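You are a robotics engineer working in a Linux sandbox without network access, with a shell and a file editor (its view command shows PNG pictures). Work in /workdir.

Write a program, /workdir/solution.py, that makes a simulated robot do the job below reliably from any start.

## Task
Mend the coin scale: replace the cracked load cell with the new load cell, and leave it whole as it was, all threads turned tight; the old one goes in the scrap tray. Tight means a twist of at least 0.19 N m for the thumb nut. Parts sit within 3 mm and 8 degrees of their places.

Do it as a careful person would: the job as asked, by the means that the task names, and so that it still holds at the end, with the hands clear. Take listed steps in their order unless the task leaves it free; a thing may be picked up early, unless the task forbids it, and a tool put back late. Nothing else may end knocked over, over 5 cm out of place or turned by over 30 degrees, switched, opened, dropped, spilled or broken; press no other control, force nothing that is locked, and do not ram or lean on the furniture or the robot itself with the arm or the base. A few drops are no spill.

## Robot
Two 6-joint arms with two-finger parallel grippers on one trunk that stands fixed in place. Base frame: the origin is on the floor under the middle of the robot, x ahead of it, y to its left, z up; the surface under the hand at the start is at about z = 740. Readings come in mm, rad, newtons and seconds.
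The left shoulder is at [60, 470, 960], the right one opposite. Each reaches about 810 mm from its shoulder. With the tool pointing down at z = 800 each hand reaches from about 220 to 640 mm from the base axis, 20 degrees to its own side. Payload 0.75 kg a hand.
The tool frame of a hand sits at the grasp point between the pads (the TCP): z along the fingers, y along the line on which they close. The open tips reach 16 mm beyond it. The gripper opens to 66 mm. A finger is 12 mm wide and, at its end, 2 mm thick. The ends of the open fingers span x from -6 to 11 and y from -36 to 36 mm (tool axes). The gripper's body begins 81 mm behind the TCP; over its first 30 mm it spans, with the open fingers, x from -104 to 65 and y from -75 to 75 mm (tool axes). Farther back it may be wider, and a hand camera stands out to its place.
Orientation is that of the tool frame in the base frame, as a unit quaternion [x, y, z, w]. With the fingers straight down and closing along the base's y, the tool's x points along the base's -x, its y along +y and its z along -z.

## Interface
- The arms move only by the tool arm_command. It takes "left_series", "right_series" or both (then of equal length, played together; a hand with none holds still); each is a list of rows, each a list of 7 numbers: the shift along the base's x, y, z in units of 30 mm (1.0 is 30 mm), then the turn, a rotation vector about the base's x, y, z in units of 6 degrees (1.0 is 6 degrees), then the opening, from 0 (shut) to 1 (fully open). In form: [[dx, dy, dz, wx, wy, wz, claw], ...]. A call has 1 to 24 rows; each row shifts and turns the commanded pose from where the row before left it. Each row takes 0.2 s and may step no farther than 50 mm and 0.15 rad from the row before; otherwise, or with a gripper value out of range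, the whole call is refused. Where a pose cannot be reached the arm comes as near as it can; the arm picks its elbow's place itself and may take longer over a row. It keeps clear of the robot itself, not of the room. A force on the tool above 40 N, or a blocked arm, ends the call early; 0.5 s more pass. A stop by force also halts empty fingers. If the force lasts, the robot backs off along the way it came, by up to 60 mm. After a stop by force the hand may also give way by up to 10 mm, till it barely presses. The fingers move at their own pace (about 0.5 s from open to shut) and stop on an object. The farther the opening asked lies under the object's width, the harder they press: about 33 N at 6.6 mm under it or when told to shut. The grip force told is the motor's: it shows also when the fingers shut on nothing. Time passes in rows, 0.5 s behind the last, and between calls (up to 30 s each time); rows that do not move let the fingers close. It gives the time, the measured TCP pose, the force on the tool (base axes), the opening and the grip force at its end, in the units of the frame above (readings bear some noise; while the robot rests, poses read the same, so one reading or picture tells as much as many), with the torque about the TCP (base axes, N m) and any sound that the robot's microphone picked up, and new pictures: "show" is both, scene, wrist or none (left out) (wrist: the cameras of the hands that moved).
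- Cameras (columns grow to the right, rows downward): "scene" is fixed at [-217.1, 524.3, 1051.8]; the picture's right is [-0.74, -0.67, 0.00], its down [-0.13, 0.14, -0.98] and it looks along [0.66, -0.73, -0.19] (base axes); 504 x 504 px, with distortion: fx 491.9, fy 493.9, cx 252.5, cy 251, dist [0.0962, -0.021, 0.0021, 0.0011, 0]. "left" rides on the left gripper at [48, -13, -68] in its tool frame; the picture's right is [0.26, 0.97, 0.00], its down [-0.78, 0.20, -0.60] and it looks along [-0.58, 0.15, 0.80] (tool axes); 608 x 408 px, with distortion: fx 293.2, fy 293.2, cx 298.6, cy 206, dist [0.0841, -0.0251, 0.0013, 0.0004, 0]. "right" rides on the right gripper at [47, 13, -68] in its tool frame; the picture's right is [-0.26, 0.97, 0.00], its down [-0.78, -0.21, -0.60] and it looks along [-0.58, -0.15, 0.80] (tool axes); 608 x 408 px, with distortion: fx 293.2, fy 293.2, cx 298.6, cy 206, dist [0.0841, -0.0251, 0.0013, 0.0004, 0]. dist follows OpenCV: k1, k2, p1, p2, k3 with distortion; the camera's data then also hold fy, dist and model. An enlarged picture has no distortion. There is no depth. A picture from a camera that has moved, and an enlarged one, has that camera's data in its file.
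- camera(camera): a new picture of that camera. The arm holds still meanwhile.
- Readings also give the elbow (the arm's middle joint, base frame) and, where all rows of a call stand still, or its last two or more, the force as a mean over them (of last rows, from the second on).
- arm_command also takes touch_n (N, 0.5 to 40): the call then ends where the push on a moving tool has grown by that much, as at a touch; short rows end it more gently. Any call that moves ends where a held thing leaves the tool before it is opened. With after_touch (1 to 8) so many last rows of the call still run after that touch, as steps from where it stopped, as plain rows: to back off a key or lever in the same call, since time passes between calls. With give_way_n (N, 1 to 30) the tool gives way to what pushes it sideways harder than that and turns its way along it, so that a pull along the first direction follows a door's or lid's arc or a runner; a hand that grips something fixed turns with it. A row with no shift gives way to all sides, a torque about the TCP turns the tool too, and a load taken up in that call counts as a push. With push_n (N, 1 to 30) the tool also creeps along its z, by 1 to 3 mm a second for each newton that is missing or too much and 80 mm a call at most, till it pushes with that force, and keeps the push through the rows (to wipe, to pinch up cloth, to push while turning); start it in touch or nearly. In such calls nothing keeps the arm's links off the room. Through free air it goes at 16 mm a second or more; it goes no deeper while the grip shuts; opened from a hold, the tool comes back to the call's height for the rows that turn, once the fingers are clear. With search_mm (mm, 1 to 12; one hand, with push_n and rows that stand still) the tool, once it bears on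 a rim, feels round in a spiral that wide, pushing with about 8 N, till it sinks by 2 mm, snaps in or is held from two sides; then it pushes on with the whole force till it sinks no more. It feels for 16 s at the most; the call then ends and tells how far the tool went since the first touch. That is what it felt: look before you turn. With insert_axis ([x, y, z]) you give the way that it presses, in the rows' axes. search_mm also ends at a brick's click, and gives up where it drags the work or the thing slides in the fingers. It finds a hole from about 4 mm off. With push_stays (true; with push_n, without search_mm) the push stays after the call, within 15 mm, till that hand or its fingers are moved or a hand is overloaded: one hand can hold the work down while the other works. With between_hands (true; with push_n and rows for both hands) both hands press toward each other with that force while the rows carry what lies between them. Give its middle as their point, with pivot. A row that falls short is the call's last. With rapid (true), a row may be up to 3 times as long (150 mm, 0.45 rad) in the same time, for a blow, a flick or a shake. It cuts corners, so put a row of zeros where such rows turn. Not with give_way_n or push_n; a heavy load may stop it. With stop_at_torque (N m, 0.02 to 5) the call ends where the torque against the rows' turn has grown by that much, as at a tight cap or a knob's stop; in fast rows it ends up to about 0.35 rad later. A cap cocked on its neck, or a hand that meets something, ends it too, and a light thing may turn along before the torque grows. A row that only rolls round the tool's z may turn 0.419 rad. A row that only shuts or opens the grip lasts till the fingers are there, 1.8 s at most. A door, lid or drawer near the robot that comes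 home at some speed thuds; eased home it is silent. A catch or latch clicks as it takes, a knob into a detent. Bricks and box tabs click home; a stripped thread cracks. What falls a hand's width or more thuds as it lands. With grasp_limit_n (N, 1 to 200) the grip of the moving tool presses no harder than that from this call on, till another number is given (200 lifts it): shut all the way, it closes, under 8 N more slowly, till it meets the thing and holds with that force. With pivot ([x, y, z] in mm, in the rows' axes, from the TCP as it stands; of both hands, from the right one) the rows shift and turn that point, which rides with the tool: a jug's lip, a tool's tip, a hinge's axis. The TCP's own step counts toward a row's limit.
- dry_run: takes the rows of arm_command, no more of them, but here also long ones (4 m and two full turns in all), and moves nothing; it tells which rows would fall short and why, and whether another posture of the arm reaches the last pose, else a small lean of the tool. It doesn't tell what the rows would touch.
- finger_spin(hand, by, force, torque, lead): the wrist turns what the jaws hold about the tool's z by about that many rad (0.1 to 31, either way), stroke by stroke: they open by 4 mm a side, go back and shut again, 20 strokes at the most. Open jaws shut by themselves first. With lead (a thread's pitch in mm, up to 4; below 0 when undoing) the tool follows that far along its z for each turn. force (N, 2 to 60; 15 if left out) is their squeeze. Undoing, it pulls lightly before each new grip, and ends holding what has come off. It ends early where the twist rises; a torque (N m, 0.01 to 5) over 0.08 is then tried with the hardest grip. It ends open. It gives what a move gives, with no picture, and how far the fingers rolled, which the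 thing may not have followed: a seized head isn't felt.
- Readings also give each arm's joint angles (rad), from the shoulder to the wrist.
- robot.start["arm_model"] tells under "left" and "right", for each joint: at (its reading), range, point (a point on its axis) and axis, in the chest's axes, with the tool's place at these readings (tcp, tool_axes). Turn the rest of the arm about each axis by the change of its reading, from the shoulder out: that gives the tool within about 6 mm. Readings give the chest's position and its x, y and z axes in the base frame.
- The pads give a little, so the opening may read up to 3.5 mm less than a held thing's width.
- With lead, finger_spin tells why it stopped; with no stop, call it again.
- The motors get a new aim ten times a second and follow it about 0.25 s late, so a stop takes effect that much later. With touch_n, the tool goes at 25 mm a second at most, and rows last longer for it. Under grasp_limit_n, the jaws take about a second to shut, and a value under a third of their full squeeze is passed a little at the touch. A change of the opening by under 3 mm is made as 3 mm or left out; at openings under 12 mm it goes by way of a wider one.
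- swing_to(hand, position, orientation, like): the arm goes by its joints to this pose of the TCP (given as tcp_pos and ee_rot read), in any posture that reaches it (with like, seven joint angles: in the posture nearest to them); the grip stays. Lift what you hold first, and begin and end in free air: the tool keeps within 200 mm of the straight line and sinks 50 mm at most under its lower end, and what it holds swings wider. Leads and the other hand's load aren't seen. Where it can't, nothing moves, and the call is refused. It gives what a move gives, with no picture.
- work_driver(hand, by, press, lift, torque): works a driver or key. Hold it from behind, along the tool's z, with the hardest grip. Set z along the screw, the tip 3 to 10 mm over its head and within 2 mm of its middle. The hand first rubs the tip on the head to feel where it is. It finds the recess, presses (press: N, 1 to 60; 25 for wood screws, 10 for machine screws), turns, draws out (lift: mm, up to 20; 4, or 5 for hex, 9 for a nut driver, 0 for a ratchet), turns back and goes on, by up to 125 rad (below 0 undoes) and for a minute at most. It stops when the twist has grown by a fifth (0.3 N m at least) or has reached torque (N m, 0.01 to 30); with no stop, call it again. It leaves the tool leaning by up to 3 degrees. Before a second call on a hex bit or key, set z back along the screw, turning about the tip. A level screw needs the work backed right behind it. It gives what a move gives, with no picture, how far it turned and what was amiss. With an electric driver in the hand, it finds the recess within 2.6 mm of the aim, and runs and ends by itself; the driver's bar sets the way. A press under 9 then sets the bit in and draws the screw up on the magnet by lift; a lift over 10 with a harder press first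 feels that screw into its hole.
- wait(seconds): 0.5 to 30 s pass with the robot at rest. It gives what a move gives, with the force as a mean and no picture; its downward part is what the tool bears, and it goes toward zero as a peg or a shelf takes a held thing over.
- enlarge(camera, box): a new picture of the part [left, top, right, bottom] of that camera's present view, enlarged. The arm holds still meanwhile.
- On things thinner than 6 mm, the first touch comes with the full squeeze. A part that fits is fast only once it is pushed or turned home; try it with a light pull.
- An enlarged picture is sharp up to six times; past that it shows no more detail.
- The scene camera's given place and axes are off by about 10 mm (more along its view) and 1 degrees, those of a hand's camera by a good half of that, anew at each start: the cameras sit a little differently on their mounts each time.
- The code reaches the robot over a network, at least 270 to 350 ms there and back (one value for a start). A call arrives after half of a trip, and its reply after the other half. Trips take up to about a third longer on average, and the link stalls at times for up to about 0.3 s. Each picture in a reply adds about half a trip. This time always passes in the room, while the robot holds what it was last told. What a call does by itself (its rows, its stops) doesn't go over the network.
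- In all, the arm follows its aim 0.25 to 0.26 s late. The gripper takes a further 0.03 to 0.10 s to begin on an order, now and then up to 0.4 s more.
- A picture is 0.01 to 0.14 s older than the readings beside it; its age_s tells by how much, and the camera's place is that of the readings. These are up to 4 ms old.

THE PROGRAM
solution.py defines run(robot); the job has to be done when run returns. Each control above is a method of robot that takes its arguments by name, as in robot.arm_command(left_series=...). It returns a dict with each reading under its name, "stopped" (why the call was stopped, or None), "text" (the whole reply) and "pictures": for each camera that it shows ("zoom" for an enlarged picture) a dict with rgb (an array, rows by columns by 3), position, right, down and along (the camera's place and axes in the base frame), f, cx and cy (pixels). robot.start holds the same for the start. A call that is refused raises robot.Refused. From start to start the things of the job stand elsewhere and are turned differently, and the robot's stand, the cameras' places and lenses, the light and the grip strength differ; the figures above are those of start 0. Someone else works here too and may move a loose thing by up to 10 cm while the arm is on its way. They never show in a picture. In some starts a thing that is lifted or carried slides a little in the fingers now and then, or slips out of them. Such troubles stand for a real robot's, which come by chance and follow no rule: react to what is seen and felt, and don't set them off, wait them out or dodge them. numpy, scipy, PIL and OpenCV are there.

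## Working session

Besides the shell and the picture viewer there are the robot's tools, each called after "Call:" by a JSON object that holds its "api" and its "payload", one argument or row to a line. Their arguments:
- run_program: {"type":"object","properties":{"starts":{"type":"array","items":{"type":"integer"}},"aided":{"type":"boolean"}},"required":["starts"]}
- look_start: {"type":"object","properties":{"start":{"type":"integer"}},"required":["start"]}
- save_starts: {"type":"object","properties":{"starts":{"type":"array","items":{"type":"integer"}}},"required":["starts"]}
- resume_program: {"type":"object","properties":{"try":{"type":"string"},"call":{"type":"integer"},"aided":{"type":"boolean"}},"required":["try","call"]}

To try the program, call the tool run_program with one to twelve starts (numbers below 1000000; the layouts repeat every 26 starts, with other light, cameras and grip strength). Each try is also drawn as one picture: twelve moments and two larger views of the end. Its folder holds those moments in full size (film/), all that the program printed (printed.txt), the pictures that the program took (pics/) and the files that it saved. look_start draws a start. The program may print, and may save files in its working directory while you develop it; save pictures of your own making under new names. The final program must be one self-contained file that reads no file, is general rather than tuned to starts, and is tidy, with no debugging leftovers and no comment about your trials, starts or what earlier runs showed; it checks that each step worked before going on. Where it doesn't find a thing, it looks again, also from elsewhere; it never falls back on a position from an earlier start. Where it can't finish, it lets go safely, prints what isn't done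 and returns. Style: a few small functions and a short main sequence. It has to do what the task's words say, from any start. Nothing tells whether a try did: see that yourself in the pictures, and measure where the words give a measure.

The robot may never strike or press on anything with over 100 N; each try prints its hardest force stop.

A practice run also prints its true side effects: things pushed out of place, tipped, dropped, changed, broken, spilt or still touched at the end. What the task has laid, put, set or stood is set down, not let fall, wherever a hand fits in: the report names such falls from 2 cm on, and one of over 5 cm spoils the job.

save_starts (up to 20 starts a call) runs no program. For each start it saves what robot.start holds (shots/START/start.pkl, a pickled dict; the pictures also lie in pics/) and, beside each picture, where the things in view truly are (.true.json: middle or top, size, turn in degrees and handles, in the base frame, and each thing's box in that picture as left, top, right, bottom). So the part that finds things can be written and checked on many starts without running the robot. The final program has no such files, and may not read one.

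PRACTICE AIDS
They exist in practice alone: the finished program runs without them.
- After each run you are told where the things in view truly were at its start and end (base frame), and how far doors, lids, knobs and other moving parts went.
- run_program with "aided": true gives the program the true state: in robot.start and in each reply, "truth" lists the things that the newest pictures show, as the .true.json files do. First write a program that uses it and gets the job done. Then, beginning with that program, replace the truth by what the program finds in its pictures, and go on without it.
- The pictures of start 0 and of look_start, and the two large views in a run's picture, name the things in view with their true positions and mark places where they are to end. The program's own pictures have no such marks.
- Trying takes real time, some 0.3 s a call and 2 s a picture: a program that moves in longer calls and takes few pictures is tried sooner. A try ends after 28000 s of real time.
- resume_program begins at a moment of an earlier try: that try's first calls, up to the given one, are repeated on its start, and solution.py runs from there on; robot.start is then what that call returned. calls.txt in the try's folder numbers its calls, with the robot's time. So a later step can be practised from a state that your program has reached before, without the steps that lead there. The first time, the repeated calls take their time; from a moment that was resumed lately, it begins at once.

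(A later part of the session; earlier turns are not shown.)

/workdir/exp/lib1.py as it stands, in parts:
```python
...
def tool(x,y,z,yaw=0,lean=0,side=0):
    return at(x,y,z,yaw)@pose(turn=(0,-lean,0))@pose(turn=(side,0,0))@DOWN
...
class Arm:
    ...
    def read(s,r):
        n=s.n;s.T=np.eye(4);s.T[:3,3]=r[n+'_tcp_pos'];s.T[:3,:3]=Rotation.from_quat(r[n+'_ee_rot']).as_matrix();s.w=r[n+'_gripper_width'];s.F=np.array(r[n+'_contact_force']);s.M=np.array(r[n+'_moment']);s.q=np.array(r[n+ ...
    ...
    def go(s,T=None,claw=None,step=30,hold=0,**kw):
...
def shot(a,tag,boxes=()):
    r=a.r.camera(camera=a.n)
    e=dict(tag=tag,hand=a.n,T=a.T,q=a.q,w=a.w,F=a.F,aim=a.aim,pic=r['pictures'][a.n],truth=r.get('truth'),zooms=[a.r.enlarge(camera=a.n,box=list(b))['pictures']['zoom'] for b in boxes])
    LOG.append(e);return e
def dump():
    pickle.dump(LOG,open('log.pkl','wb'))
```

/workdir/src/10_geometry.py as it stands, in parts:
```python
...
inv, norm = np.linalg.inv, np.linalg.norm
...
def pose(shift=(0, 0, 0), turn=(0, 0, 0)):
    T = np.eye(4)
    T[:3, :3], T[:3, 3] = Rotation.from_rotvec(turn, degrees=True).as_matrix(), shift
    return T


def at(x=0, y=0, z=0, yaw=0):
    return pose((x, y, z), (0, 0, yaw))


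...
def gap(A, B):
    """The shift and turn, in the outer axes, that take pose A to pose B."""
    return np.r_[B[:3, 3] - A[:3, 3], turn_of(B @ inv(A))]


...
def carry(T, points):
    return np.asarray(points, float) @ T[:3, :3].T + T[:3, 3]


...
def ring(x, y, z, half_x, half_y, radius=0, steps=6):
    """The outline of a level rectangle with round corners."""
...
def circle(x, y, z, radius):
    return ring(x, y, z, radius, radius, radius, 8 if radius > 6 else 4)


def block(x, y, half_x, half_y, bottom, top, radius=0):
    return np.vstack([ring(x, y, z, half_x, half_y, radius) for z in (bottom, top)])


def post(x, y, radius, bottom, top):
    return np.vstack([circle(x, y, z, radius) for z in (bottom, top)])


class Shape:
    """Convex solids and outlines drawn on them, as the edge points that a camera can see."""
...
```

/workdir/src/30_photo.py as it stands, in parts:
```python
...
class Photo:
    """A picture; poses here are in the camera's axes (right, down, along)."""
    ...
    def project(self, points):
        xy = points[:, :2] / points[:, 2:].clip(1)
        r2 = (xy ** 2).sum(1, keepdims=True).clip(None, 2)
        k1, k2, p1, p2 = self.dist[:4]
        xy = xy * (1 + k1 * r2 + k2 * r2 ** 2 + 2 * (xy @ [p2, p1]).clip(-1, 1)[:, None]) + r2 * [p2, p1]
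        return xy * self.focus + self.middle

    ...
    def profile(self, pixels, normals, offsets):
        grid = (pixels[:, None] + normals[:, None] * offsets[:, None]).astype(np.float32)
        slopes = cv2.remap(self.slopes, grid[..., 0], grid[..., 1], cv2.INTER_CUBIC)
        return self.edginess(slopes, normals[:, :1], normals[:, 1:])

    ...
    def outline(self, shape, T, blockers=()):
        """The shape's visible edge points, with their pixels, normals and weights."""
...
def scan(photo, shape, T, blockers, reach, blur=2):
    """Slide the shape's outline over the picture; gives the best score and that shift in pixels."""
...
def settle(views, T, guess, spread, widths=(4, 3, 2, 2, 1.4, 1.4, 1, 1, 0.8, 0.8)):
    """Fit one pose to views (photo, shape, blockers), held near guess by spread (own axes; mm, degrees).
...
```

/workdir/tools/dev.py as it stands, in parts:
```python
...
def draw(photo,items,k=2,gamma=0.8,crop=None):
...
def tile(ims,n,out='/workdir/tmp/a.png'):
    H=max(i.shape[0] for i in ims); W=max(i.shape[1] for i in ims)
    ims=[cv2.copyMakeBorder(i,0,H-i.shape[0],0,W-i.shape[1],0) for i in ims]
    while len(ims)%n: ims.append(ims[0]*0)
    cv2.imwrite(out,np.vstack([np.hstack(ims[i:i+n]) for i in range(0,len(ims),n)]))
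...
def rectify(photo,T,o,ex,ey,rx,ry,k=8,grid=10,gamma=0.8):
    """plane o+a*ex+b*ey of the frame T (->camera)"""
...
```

```bash
cd /workdir; cat > exp/e3.py <<'E'
def run(robot):
    L=Arm(robot,'left');Rr=Arm(robot,'right')
    Rr.go(tool(300,-300,1000,45))
    L.go(tool(330,300,900,-90,-25),hold=2)
    for c in (66,40,15):
        L.go(claw=c,hold=4);shot(L,'claw')
    L.go(claw=66,hold=2)
    Q=[(152,20,456,224),(152,170,456,374)]
    for a in [(440,160,900,-90,-10),(420,150,900,-60,-10),(430,130,900,0,-15),(430,170,900,0,-25),(430,120,880,0,25),(430,55,890,0,25),(458,180,870,-90,25),(440,170,890,-45,15),(458,110,920,-135,0),(458,110,920,-170,0),(433,312,860,-21,-30),(433,312,860,-111,-30),(433,312,840,-111,15),(433,312,840,-21,10)]:
        try: L.go(tool(*a),hold=2);shot(L,'v',Q)
        except AssertionError as e: print(e)
    dump()
E
cat src/10_geometry.py exp/lib1.py exp/e3.py > solution.py
```

```text
(no output)
```

Call:
{"api": "run_program", "payload": {
  "starts": [39],
  "aided": true
}}

```text
start 39: the program ran to its end; ended at 100 s after 66 calls; force stops 0; side effects: none; picture: runs/010_start39/film.png
truly, at the start (base frame, mm): new load cell middle [433.0, 312.0, 765.0], turned -21.0 degrees; clamp plate middle [458.0, 152.0, 803.0], turned -90.0 degrees; coin scoop middle [458.0, 55.0, 825.0], turned -90.0 degrees; thumb nut middle [430.0, 152.0, 814.0], turned -90.0 degrees; thumb nut middle [486.0, 152.0, 814.0], turned -90.0 degrees; cracked load cell middle [458.0, 107.0, 793.0], turned -90.0 degrees; scrap top [343.0, -170.0, 753.0], turned -90.0 degrees; scrap tray middle [343.0, -170.0, 764.0], turned -90.0 degrees; repair job board middle [413.0, 80.0, 747.0], turned -90.0 degrees; coin scale base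 middle [458.0, 80.0, 783.0], turned -90.0 degrees; leaflet middle [709.0, 136.0, 873.0], turned -97.0 degrees
truly, at the end (base frame, mm): new load cell middle [433.0, 312.0, 765.0], turned -21.0 degrees; clamp plate middle [458.0, 152.0, 803.0], turned -90.0 degrees; scoop carrier middle [458.0, 55.0, 809.0], turned -90.0 degrees; coin scoop middle [458.0, 55.0, 825.0], turned -90.0 degrees; thumb nut middle [430.0, 152.0, 814.0], turned -90.0 degrees; thumb nut middle [486.0, 152.0, 814.0], turned -90.0 degrees; cracked load cell middle [458.0, 107.0, 793.0], turned -90.0 degrees; scrap top [343.0, -170.0, 753.0], turned -90.0 degrees; coin scale base middle [458.0, 80.0, 783.0], turned -90.0 degrees; repair job board middle [413.0, 80.0, 747.0], turned -90.0 degrees; scrap tray middle [343.0, -170.0, 764.0], turned -90.0 degrees; goods board middle [571.0, 375.0, 554.0], turned -90.0 degrees; leaflet middle [709.0, 136.0, 873.0], turned -97.0 degrees
[0.02 0.04 0.11] w 66.1 0.0 stop None
left t 9.9 aim [330. 300. 900.] err [ 0.6   2.4   5.   -0.92  0.78  0.59] F [ 0.  -0.6  1.7] M [0.   0.03 0.08] w 66.1 0.0 stop None
left t 12.5 aim [330. 300. 900.] err [ 0.9   2.2   4.   -1.    0.7   0.57] F [ 1.8 -0.3  0.8] M [ 0.02  0.05 -0.01] w 40.0 0.1 stop None
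left t 15.1 aim [330. 300. 900.] err [-0.1   3.1   3.6  -0.58  1.12  0.58] F [-1.2  1.5  1.3] M [-0.06 -0.08 -0.02] w 15.1 0.0 stop None
left t 17.4 aim [330. 300. 900.] err [ 0.    3.2   3.6  -0.6   0.98  0.47] F [-1.   2.   0.2] M [-0.04  0.04  0.04] w 66.1 0.1 stop None
left t 19.9 aim [440. 160. 900.] err [-2.4   1.5  -0.6  -0.1   1.45  0.21] F [-5.5  4.8  0.6] M [-0.01 -0.05  0.05] w 66.1 0.0 stop None
left t 24.1 aim [420. 150. 900.] err [ 0.6   3.7  -0.7  -0.19  0.71  0.03] F [-3.5  3.1  0. ] M [-0.07 -0.09 -0.08] w 66.1 0.2 stop None
left t 29.3 aim [430. 130. 900.] err [-2.9   1.8  -1.5   0.28 -0.3  -0.5 ] F [-7.5  5.7 -0.3] M [-0.03 -0.1  -0.04] w 66.1 0.0 stop None
left t 33.1 aim [430. 170. 900.] err [-1.2   0.6  -0.6   0.3  -0.63  0.29] F [-2.1  1.   0.2] M [ 0.   -0.07  0.06] w 66.1 0.0 stop None
left t 39.9 aim [430. 120. 880.] err [ -1.6    4.4  -10.9    1.17   0.65   0.02] F [ 4.2 -5.2 -1.2] M [0.03 0.04 0.  ] w 66.1 0.0 stop None
left t 43.5 aim [430.  55. 890.] err [-2.3   5.5  -4.2   0.77 -0.07 -0.3 ] F [-4.   5.7  0.5] M [-0.01 -0.04 -0.08] w 66.1 0.0 stop None
left t 53.8 aim [458. 180. 870.] err [-3.1   0.9  -8.3   0.09  2.15 -0.39] F [ 6.1 -3.  -1.8] M [ 0.08  0.09 -0.04] w 66.1 0.1 stop None
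left t 59.6 aim [440. 170. 890.] err [-0.4   3.3  -9.    0.18  0.98 -0.24] F [ 5.7 -2.7 -1.1] M [ 0.02  0.09 -0.04] w 66.1 0.0 stop None
left t 65.9 aim [458. 110. 920.] err [-0.2   4.5  -3.2   0.67  2.26  0.54] F [-6.5  6.1 -1.2] M [-0.02 -0.08  0.07] w 66.1 0.1 stop None
left t 69.8 aim [458. 110. 920.] err [ 2.6   3.2  -3.1   1.1   1.94  0.55] F [ 2.3 -2.2  1.5] M [0.02 0.03 0.07] w 66.1 0.0 stop None
left t 77.2 aim [433. 312. 860.] err [ 1.5   0.3   1.5  -0.79 -0.03 -0.15] F [ 2.9 -0.8 -1. ] M [-0.06 -0.04 -0.08] w 66.1 0.0 stop None
left t 84.1 aim [433. 312. 860.] err [ 0.9   4.8  -4.4  -0.02  2.21  0.57] F [ 5.2 -3.  -2.5] M [-0.01  0.04  0.04] w 66.1 0.0 stop None
left t 90.8 aim [433. 312. 840.] err [-0.9   1.2  -3.2   0.26  2.6  -0.32] F [ 5.3 -2.5 -2. ] M [ 0.07  0.06 -0.01] w 66.1 0.1 stop None
left t 98.0 aim [433. 312. 840.] err [ 0.    4.   -2.5  -0.07  0.8  -0.3 ] F [ 2.6 -0.8 -1.9] M [-0.07  0.   -0.03] w 66.1 0.0 stop None
```

```bash
cd /workdir; cat > src/20_models.py <<'E'
# ---------------------------------------------------------------- the things, in their own axes
UP = np.array([0, 0, 1.0])
PLATE = Shape([block(0, 0, 39, 14, 0, 9)])
NUT = Shape([post(0, 0, 13, 4, 13), post(0, 0, 7, 0, 4)], [(circle(0, 0, 13, 3), UP)])
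CELL = Shape([block(0, 0, 11, 65, 0, 22), block(0, -52, 5, 5, 22, 33)])
SCOOP = Shape([np.vstack([ring(0, 0, 27, 28.5, 52, 12), ring(0, 0, 9, 25, 48, 10)])])
BASE = Shape([block(0, 0, 68, 108, 0, 15, 5)])
E
cat > tmp/m1.py <<'E'
exec(open('/workdir/tools/dev.py').read())
L=pickle.load(open('runs/010_start39/log.pkl','rb'))
V=[e for e in L if e['tag']=='v']
def merge(items):
    class S(Shape):
        def __init__(s): pass
    m=S();m.planes=[];m.corners=[]
    m.points=np.vstack([carry(T,s.points) for s,T in items]);m.steps=np.vstack([s.steps@T[:3,:3].T for s,T in items]);m.normals=np.vstack([s.normals@T[:3,:3].T for s,T in items]);m.sharp=np.concatenate([s.sharp for s,T in items])
    for s,T in items: m.planes+=[p@inv(T) for p in s.planes]
    return m
ALL=merge([(PLATE,at(0,72,50)),(NUT,at(-28,72,59)),(NUT,at(28,72,59)),(CELL,at(0,27,28)),(SCOOP,at(0,-25,63)),(BASE,at())])
S=at(458,80,749)
ims=[];out=[]
for e in V[:10]:
    ph=Photo(e['pic']);T0=inv(ph.told)@S;best=None
    c=carry(T0,[[0,50,60]])[0]
    for dz in (-15,0,15):
      for rz in (-4,0,4):
        T=pose(c/norm(c)*dz+c,(0,0,rz))@pose(-c)@T0;sc,sh=scan(ph,ALL,T,(),70,3)
        T=pose(np.r_[sh*c[2]/293,0])@T
        r=settle([(ph,ALL,())],T,T0,[20,20,20,5,5,5],widths=(8,6,4,3,2,2,1.4,1,1))
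        if best is None or r[1]>best[1]: best=r
    print(best[1],gap(ph.told,S@inv(best[0])))
    out.append(best[0]);ims.append(draw(ph,[(ALL,best[0])],k=1))
pickle.dump(out,open('tmp/poses.pkl','wb'))
tile(ims[:9],3)
E
time python3 tmp/m1.py
```

```text
0.7443606342270117 [-4.5   2.3   3.72  0.76 -0.77  2.66]
0.6726560480911652 [-5.4  -0.75  3.48  1.37 -0.61  2.48]
0.715996246426513 [-1.74 -5.17  3.37  1.71  0.52  2.61]
0.5937434961925759 [-0.1  -4.44  4.85  2.02  0.99  2.03]
0.6536001764166558 [-1.57 -6.01  1.94 -0.03  0.52  3.36]
0.6834081597649135 [-1.08 -6.95  1.68 -0.07  0.35  3.47]
0.6915396612495784 [-4.87  3.09  0.44  0.11  1.25  2.28]
0.6183987887401652 [-5.47 -2.42  0.82  0.58  0.46  2.72]
0.7227632902028454 [-2.07  3.98  3.2   0.93 -0.42  3.22]
0.7619295088646143 [ 1.48  5.42  2.69  0.28 -0.18  3.01]
real	0m7.595s
user	0m7.478s
sys	0m0.162s
```

View /workdir/tmp/a.png

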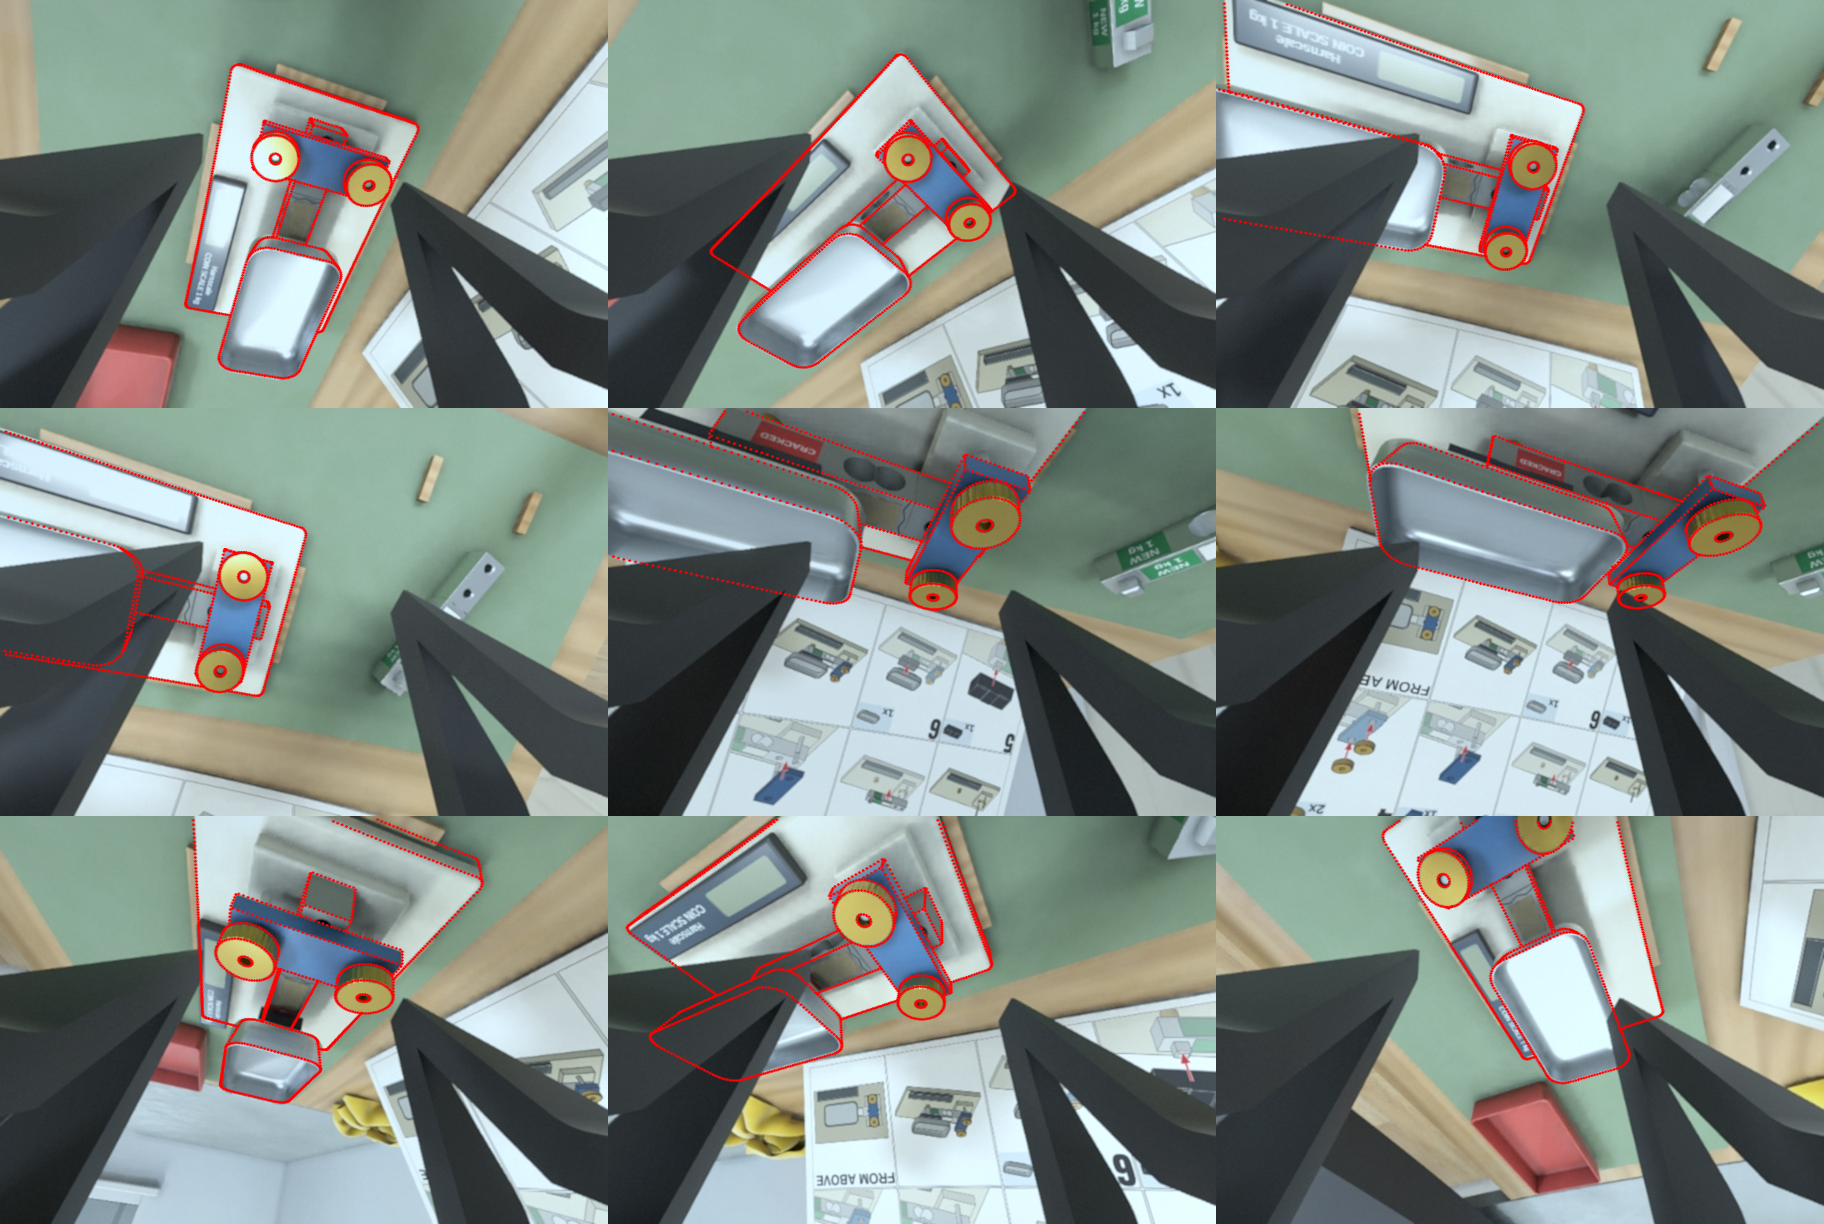

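```bash
cd /workdir; cat >> tools/dev.py <<'E'
def merge(items):
    class S(Shape):
        def __init__(s): pass
    m=S();m.planes=[];m.corners=[]
    m.points=np.vstack([carry(T,s.points) for s,T in items]);m.steps=np.vstack([s.steps@T[:3,:3].T for s,T in items]);m.normals=np.vstack([s.normals@T[:3,:3].T for s,T in items]);m.sharp=np.concatenate([s.sharp for s,T in items])
    for s,T in items: m.planes+=[p@inv(T) for p in s.planes]
    return m
def lock(ph,shape,T0,c=(0,50,60),bl=(),spread=[20,20,20,5,5,5],reach=70):
    best=None;c=carry(T0,[c])[0]
    for dz in (-15,0,15):
      for rz in (-4,0,4):
        T=pose(c/norm(c)*dz+c,(0,0,rz))@pose(-c)@T0;sc,sh=scan(ph,shape,T,bl,reach,3)
        T=pose(np.r_[sh*c[2]/ph.focus[0],0])@T
        r=settle([(ph,shape,bl)],T,T0,spread,widths=(8,6,4,3,2,2,1.4,1,1))
        if best is None or r[1]>best[1]: best=r
    return best
X,Y,Z=np.eye(3)
E
cat > tmp/m2.py <<'E'
exec(open('/workdir/tools/dev.py').read())
L=pickle.load(open('runs/010_start39/log.pkl','rb'))
V=[e for e in L if e['tag']=='v'];P=pickle.load(open('tmp/poses.pkl','rb'))
ALL=merge([(PLATE,at(0,72,50)),(NUT,at(-28,72,59)),(NUT,at(28,72,59)),(CELL,at(0,27,28)),(SCOOP,at(0,-25,63)),(BASE,at())])
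def load(f):
    d=json.load(open(f+'.json'));d['rgb']=cv2.imread(f+'.png')[...,::-1].copy();return Photo(d)
zs=[load(f'runs/004_start0/pics/00{i}_zoom') for i in (6,7,8)]
T0=inv(zs[0].told)@at(458,-20,749)
T=lock(zs[0],ALL,T0,reach=80)[0];T=settle([(z,ALL,()) for z in zs],T,T0,[20,20,20,1,1,1])[0]
pickle.dump(T,open('tmp/scene0.pkl','wb'))
tile([rectify(Photo(V[2]['pic']),P[2],(0,0,24),Y,-X,(-120,125),(-10,90),k=5),rectify(Photo(V[0]['pic']),P[0],(0,0,28),Y,-X,(-120,125),(-70,75),k=5)],1,'tmp/a.png')
tile([draw(z,[(ALL,T)],k=1) for z in zs]+[rectify(zs[2],T,(-11,0,0),-Y,Z,(-40,60),(0,100),k=5),rectify(zs[1],T,(-11,0,0),-Y,Z,(-100,0),(0,100),k=5),rectify(zs[2],T,(-15,0,0),-Y,Z,(-30,70),(0,100),k=5)],3,'tmp/b.png')
E
time python3 tmp/m2.py
```

```text
real	0m2.207s
user	0m2.648s
sys	0m0.250s
```

View /workdir/tmp/a.png

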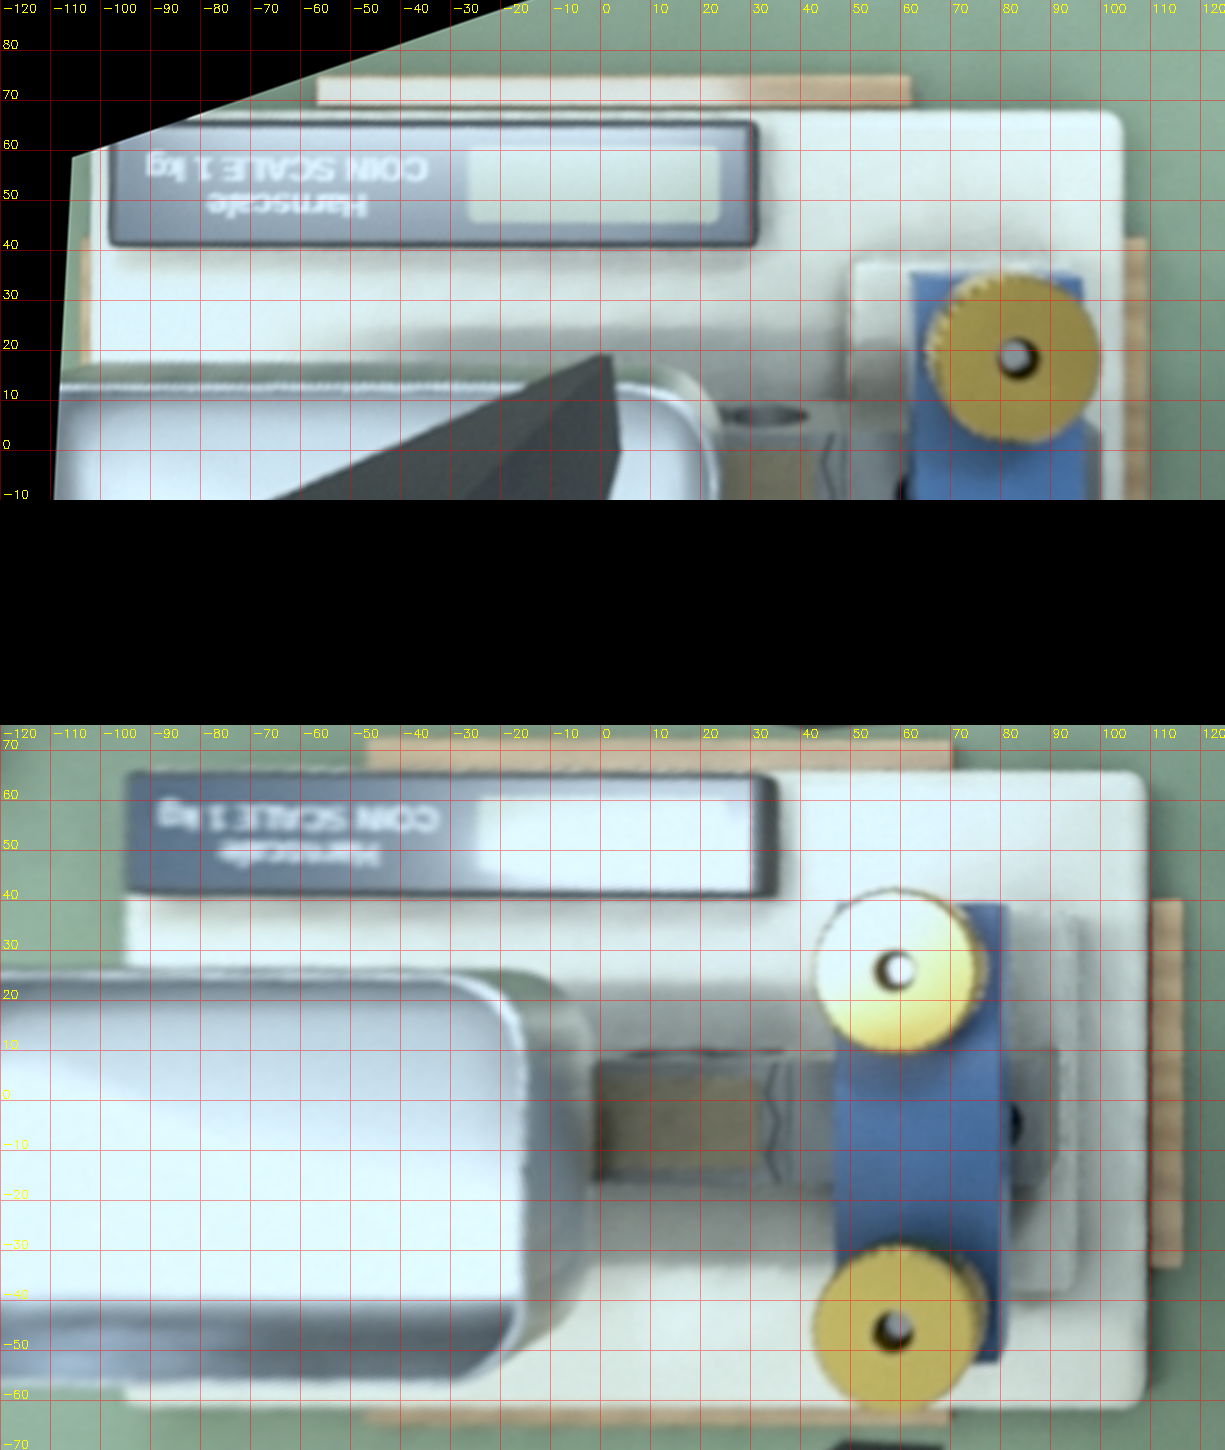

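View /workdir/tmp/b.png

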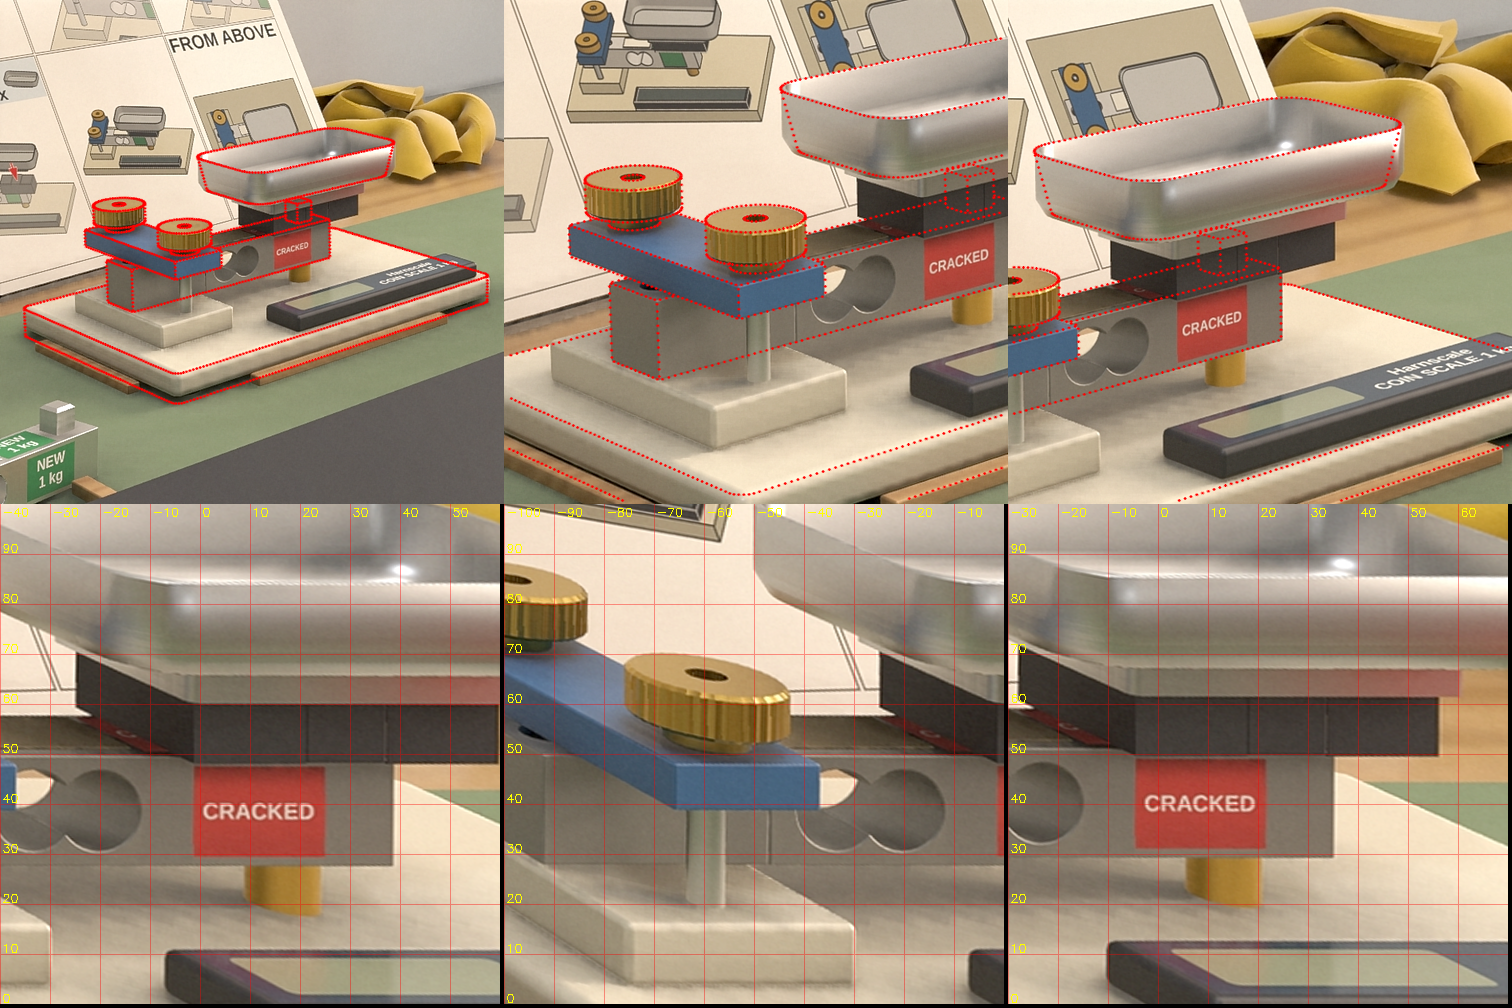

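```bash
cd /workdir; cat >> tools/dev.py <<'E'
from scipy.spatial import cKDTree
def match(photo,shape,T,bl,width):
    points,pixels,normals,weights=photo.outline(shape,T,bl)
    offsets=np.arange(-np.ceil(2.5*width+1),np.ceil(2.5*width+1)+0.1,0.5)
    e=photo.profile(pixels,normals,offsets)
    before,here,after=e[:,:-2],e[:,1:-1],e[:,2:]
    where=offsets[1:-1]+0.25*(after-before)/(2*here-before-after).clip(1e-6)
    likely=((here>before)&(here>=after))*here**2/(here**2+FAINT**2)
    likely=likely*np.sqrt(here/(here+4*FAINT))*np.exp(-0.5*(where/width).clip(-9,9)**2)
    total=likely.sum(1);miss=(likely*where.clip(-99,99)).sum(1)/(total+1e-9)
    return points,pixels,normals,weights*total/(total+0.1),miss
def bundle(build,par,free,groups,widths,sd=2.0,verbose=True):
    """build(par)->dict of shapes; groups: [key,[photos],T,blockers]"""
    par=dict(par)
    for width in widths:
        sh=build(par);D={k:[] for k in sh}
        for f in free:
            p2=dict(par);p2[f]+=0.05;s2=build(p2)
            for k in sh:
                a,b=sh[k],s2[k];ta=a.steps/norm(a.steps,axis=1)[:,None];tb=b.steps/norm(b.steps,axis=1)[:,None]
                _,nn=cKDTree(b.points).query(a.points,k=6);d=b.points[nn]-a.points[:,None];t=tb[nn]
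                d-=t*(d*t).sum(2,keepdims=True);cost=norm(d,axis=2)+5*(1-np.abs((t*ta[:,None]).sum(2)));j=cost.argmin(1);d=d[np.arange(len(d)),j];d[cost.min(1)>0.12]=0
                D[k].append(d/0.05)
        n=len(free);N=n+6*len(groups);H=np.eye(N)*1e-4;g=np.zeros(N);H[:n,:n]+=np.eye(n)/sd**2;res=[]
        for gi,G in enumerate(groups):
            key,phs,T,bl=G;tree=cKDTree(sh[key].points)
            for ph in phs:
                if len(ph.outline(sh[key],T,bl)[0])<6: continue
                pts,px,nr,w,miss=match(ph,sh[key],T,bl,width);idx=tree.query(pts)[1]
                J=np.zeros((len(pts),N))
                for i in range(n): J[:,i]=((ph.project(carry(T,pts+0.01*D[key][i][idx]))-px)*nr).sum(1)*100
                for i,d in enumerate(0.01*np.eye(6)): J[:,n+6*gi+i]=((ph.project(carry(T@pose(d[:3],d[3:]),pts))-px)*nr).sum(1)*100
                H+=J.T@(J*w[:,None]);g+=J.T@(w*miss);res.append(np.sqrt((w*miss**2).sum()/w.sum()))
        x=np.linalg.solve(H,g)
        for i,f in enumerate(free): par[f]+=x[i]
        for gi,G in enumerate(groups): G[2]=G[2]@pose(x[n+6*gi:n+6*gi+3],x[n+6*gi+3:n+6*gi+6])
        if verbose: print(width,'rms',np.mean(res).round(3),'maxstep',np.abs(x[:n]).max().round(2),flush=True)
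    s=np.sqrt(np.diag(inv(H)))
    print({f:(round(float(par[f]),2),round(float(s[i]),2)) for i,f in enumerate(free)})
    return par
def loadpic(f):
    d=json.load(open(f+'.json'));d['rgb']=cv2.imread(f+'.png')[...,::-1].copy();return Photo(d)
E
cat > src/20_models.py <<'E'
# ---------------------------------------------------------------- the things, in their own axes
UP = np.array([0, 0, 1.0])
def fingers(width):
    wedge = [(-1.6, 0.25, 18.2), (8.3, 0.25, 18.2), (-1.6, 1.8, 18.2), (8.3, 1.8, 18.2),
             (-20.3, 5.25, -35), (19, 5.25, -35), (-20.3, 24.6, -35), (19, 24.6, -35)]
    return Shape([(np.array(wedge) + [0, width / 2, 0]) * [1, side, 1] for side in (1, -1)], above=-30)
def finger_block(width):
    wedge = [(-1.6, 0.25, 18.2), (8.3, 0.25, 18.2), (-1.6, 1.8, 18.2), (8.3, 1.8, 18.2),
             (-20.3, 5.25, -35), (19, 5.25, -35), (-20.3, 24.6, -35), (19, 24.6, -35),(-26,7,-55),(26,7,-50),(-26,32,-55),(26,32,-50)]
    return Shape([(np.array(wedge) + [0, width / 2, 0]) * [1, side, 1] for side in (1, -1)], above=-30)
E
cat >> tools/dev.py <<'E'
MOUNT0={}
for h,s in (('left',-1),('right',1)):
    M=np.eye(4);M[:3]=np.array([[-.256*s,.967,0],[-.776,-.205*s,-.596],[-.576,-.153*s,.803],[47.5,12.7*s,-67.1]]).T
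    M[:3,:3]=Rotation.from_matrix(M[:3,:3]).as_matrix();MOUNT0[h]=M
def calib(h,vs):
    views=[(ph,fingers(w),()) for ph,w in vs];best=None
    for dz in range(-24,25,6):
        T=pose((0,0,dz))@inv(MOUNT0[h]);sc,sh=scan(views[0][0],views[0][1],T,(),60,3);T=pose(np.r_[sh*(97+dz)/293,0])@T
        r=settle(views,T,inv(MOUNT0[h]),[6,6,6,.5,.5,.5],widths=(8,6,4,3,2,2,1.4,1,1))
        if best is None or r[1]>best[1]: best=r
    return best[0]
E
cat > tmp/m3.py <<'E'
exec(open('/workdir/tools/dev.py').read())
L=pickle.load(open('runs/010_start39/log.pkl','rb'))
V=[e for e in L if e['tag']=='v'];P=pickle.load(open('tmp/poses.pkl','rb'))
F=calib('left',[(Photo(e['pic']),e['w']) for e in L if e['tag']=='claw']);bl=[(finger_block(66),F,1.0)]
def soft(x,y,hx,hy,z0,z1,r,rc=None):
    rc=rc or r
    return np.vstack([ring(x,y,z1-r+r*np.sin(a),hx-r+r*np.cos(a),hy-r+r*np.cos(a),max(rc-r+r*np.cos(a),0.05),3) for a in np.radians([0,30,60,90])]+[ring(x,y,z0+r-r*np.sin(a),hx-r+r*np.cos(a),hy-r+r*np.cos(a),max(rc-r+r*np.cos(a),0.05),3) for a in np.radians([0,30,60,90])])
par=dict(bx=68,by=108,b0=3,b1=16,br=4,px=37,py0=50,py1=96,dx0=-65,dx1=-41,dy0=-98,dy1=31,dz=24,d0=16,lx0=-60.5,lx1=-45.5,ly0=-26.5,ly1=23.5,lz=24,c0=69,c1=75,cy=60,cz=5,e0=109,e1=115,ex=40,
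 plx=39,ply=14,plz0=50,plz1=59,nr=13,nz0=63,nz1=72,nh=3,nb=7,sr=3,sx=28.5,sy=52,sz=90,src=12,sz1=78,sz2=70,si=3,kx=17.5,ky=32.5,kz=63,cx=11,cy0=-38,cy1=92,cz0=28,cz1=50,hx=15,hy=30,sty=-20,str=5,plyc=72)
def build(p):
    class N: pass
    q=N();q.__dict__=p
    rect=lambda x0,x1,y0,y1,z0,z1: block((x0+x1)/2,(y0+y1)/2,abs(x1-x0)/2,abs(y1-y0)/2,z0,z1)
    sol=[soft(0,0,q.bx,q.by,q.b0,q.b1,q.br),rect(-q.px,q.px,q.py0,q.py1,q.b1,q.cz0),rect(q.dx0,q.dx1,q.dy0,q.dy1,q.d0,q.dz),
      rect(-q.c1,-q.c0,-q.cy,q.cy,0,q.cz),rect(q.c0,q.c1,-q.cy,q.cy,0,q.cz),rect(-q.ex,q.ex,q.e0,q.e1,0,q.cz),rect(-q.ex,q.ex,-q.e1,-q.e0,0,q.cz),
      block(0,q.plyc,q.plx,q.ply,q.plz0,q.plz1),rect(-q.cx,q.cx,q.cy0,q.cy1,q.cz0,q.cz1),block(0,-25,q.hx,q.hy,q.cz1,70),post(0,q.sty,q.str,q.b1,27.5),
      np.vstack([ring(0,-25,q.sz,q.sx,q.sy,q.src),ring(0,-25,q.sz1,q.sx,q.sy,q.src),ring(0,-25,q.sz2,q.sx-q.si,q.sy-q.si,q.src-q.si)]),block(0,-25,q.kx,q.ky,q.kz,q.sz2)]
    out=[(ring((q.lx0+q.lx1)/2,(q.ly0+q.ly1)/2,q.lz,(q.lx1-q.lx0)/2,(q.ly1-q.ly0)/2,1.5),UP)]
    for x in (-28,28):
        sol+=[post(x,72,q.nr,q.nz0,q.nz1),post(x,72,q.nb,q.plz1,q.nz0),post(x,72,q.sr,q.cz0,q.plz0)];out.append((circle(x,72,q.nz1,q.nh),UP))
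    return {'s':Shape(sol,out)}
groups=[['s',[Photo(e['pic'])]+[Photo(z) for z in e['zooms']],T,bl] for e,T in zip(V,P)]
groups.append(['s',[loadpic(f'runs/004_start0/pics/00{i}_zoom') for i in (6,7,8)],pickle.load(open('tmp/scene0.pkl','rb')),()])
free=[k for k in par if k not in ('bx','by','cz1')]
par=bundle(build,par,free,groups,(4,4,3,3,2,2,2,1.4,1.4,1,1),sd=0.5)
pickle.dump((par,[g[2] for g in groups]),open('tmp/ba1.pkl','wb'))
sh=build(par)['s']
tile([draw(groups[i][1][j],[(sh,groups[i][2],groups[i][3])],k=1) for i,j in ((0,1),(2,1),(4,1),(6,1),(7,1),(9,1),(10,0),(10,1),(10,2))],3)
E
time python3 tmp/m3.py
```

```text
4 rms 1.64 maxstep 1.54
4 rms 1.27 maxstep 1.94
3 rms 0.966 maxstep 0.7
3 rms 0.928 maxstep 0.57
2 rms 0.759 maxstep 0.6
2 rms 0.734 maxstep 0.77
2 rms 0.726 maxstep 0.44
1.4 rms 0.673 maxstep 0.14
1.4 rms 0.664 maxstep 0.09
1 rms 0.657 maxstep 0.14
1 rms 0.642 maxstep 0.15
{'b0': (3.25, 0.04), 'b1': (15.69, 0.03), 'br': (3.05, 0.06), 'px': (37.02, 0.02), 'py0': (50.42, 0.02), 'py1': (94.01, 0.02), 'dx0': (-65.57, 0.02), 'dx1': (-40.64, 0.02), 'dy0': (-96.99, 0.09), 'dy1': (30.9, 0.02), 'dz': (24.74, 0.03), 'd0': (16.57, 0.03), 'lx0': (-60.72, 0.03), 'lx1': (-45.4, 0.03), 'ly0': (-25.75, 0.06), 'ly1': (23.98, 0.04), 'lz': (25.13, 0.03), 'c0': (68.56, 0.02), 'c1': (75.99, 0.02), 'cy': (64.42, 0.05), 'cz': (4.63, 0.03), 'e0': (108.86, 0.02), 'e1': (115.98, 0.02), 'ex': (40.78, 0.05), 'plx': (38.78, 0.02), 'ply': (13.83, 0.01), 'plz0': (50.41, 0.03), 'plz1': (58.87, 0.02), 'nr': (12.87, 0.01), 'nz0': (63.69, 0.03), 'nz1': (71.38, 0.02), 'nh': (3.36, 0.02), 'nb': (6.8, 0.07), 'sr': (3.0, 0.03), 'sx': (28.0, 0.01), 'sy': (51.37, 0.02), 'sz': (89.46, 0.02), 'src': (10.37, 0.05), 'sz1': (75.17, 0.07), 'sz2': (71.29, 0.04), 'si': (1.81, 0.04), 'kx': (17.01,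 0.11), 'ky': (32.28, 0.09), 'kz': (62.31, 0.05), 'cx': (10.78, 0.01), 'cy0': (-37.75, 0.06), 'cy1': (91.78, 0.02), 'cz0': (27.97, 0.02), 'hx': (14.65, 0.03), 'hy': (30.08, 0.04), 'sty': (-19.74, 0.09), 'str': (1.57, 0.06), 'plyc': (71.97, 0.01)}
real	1m38.060s
user	1m53.139s
sys	0m0.413s
```

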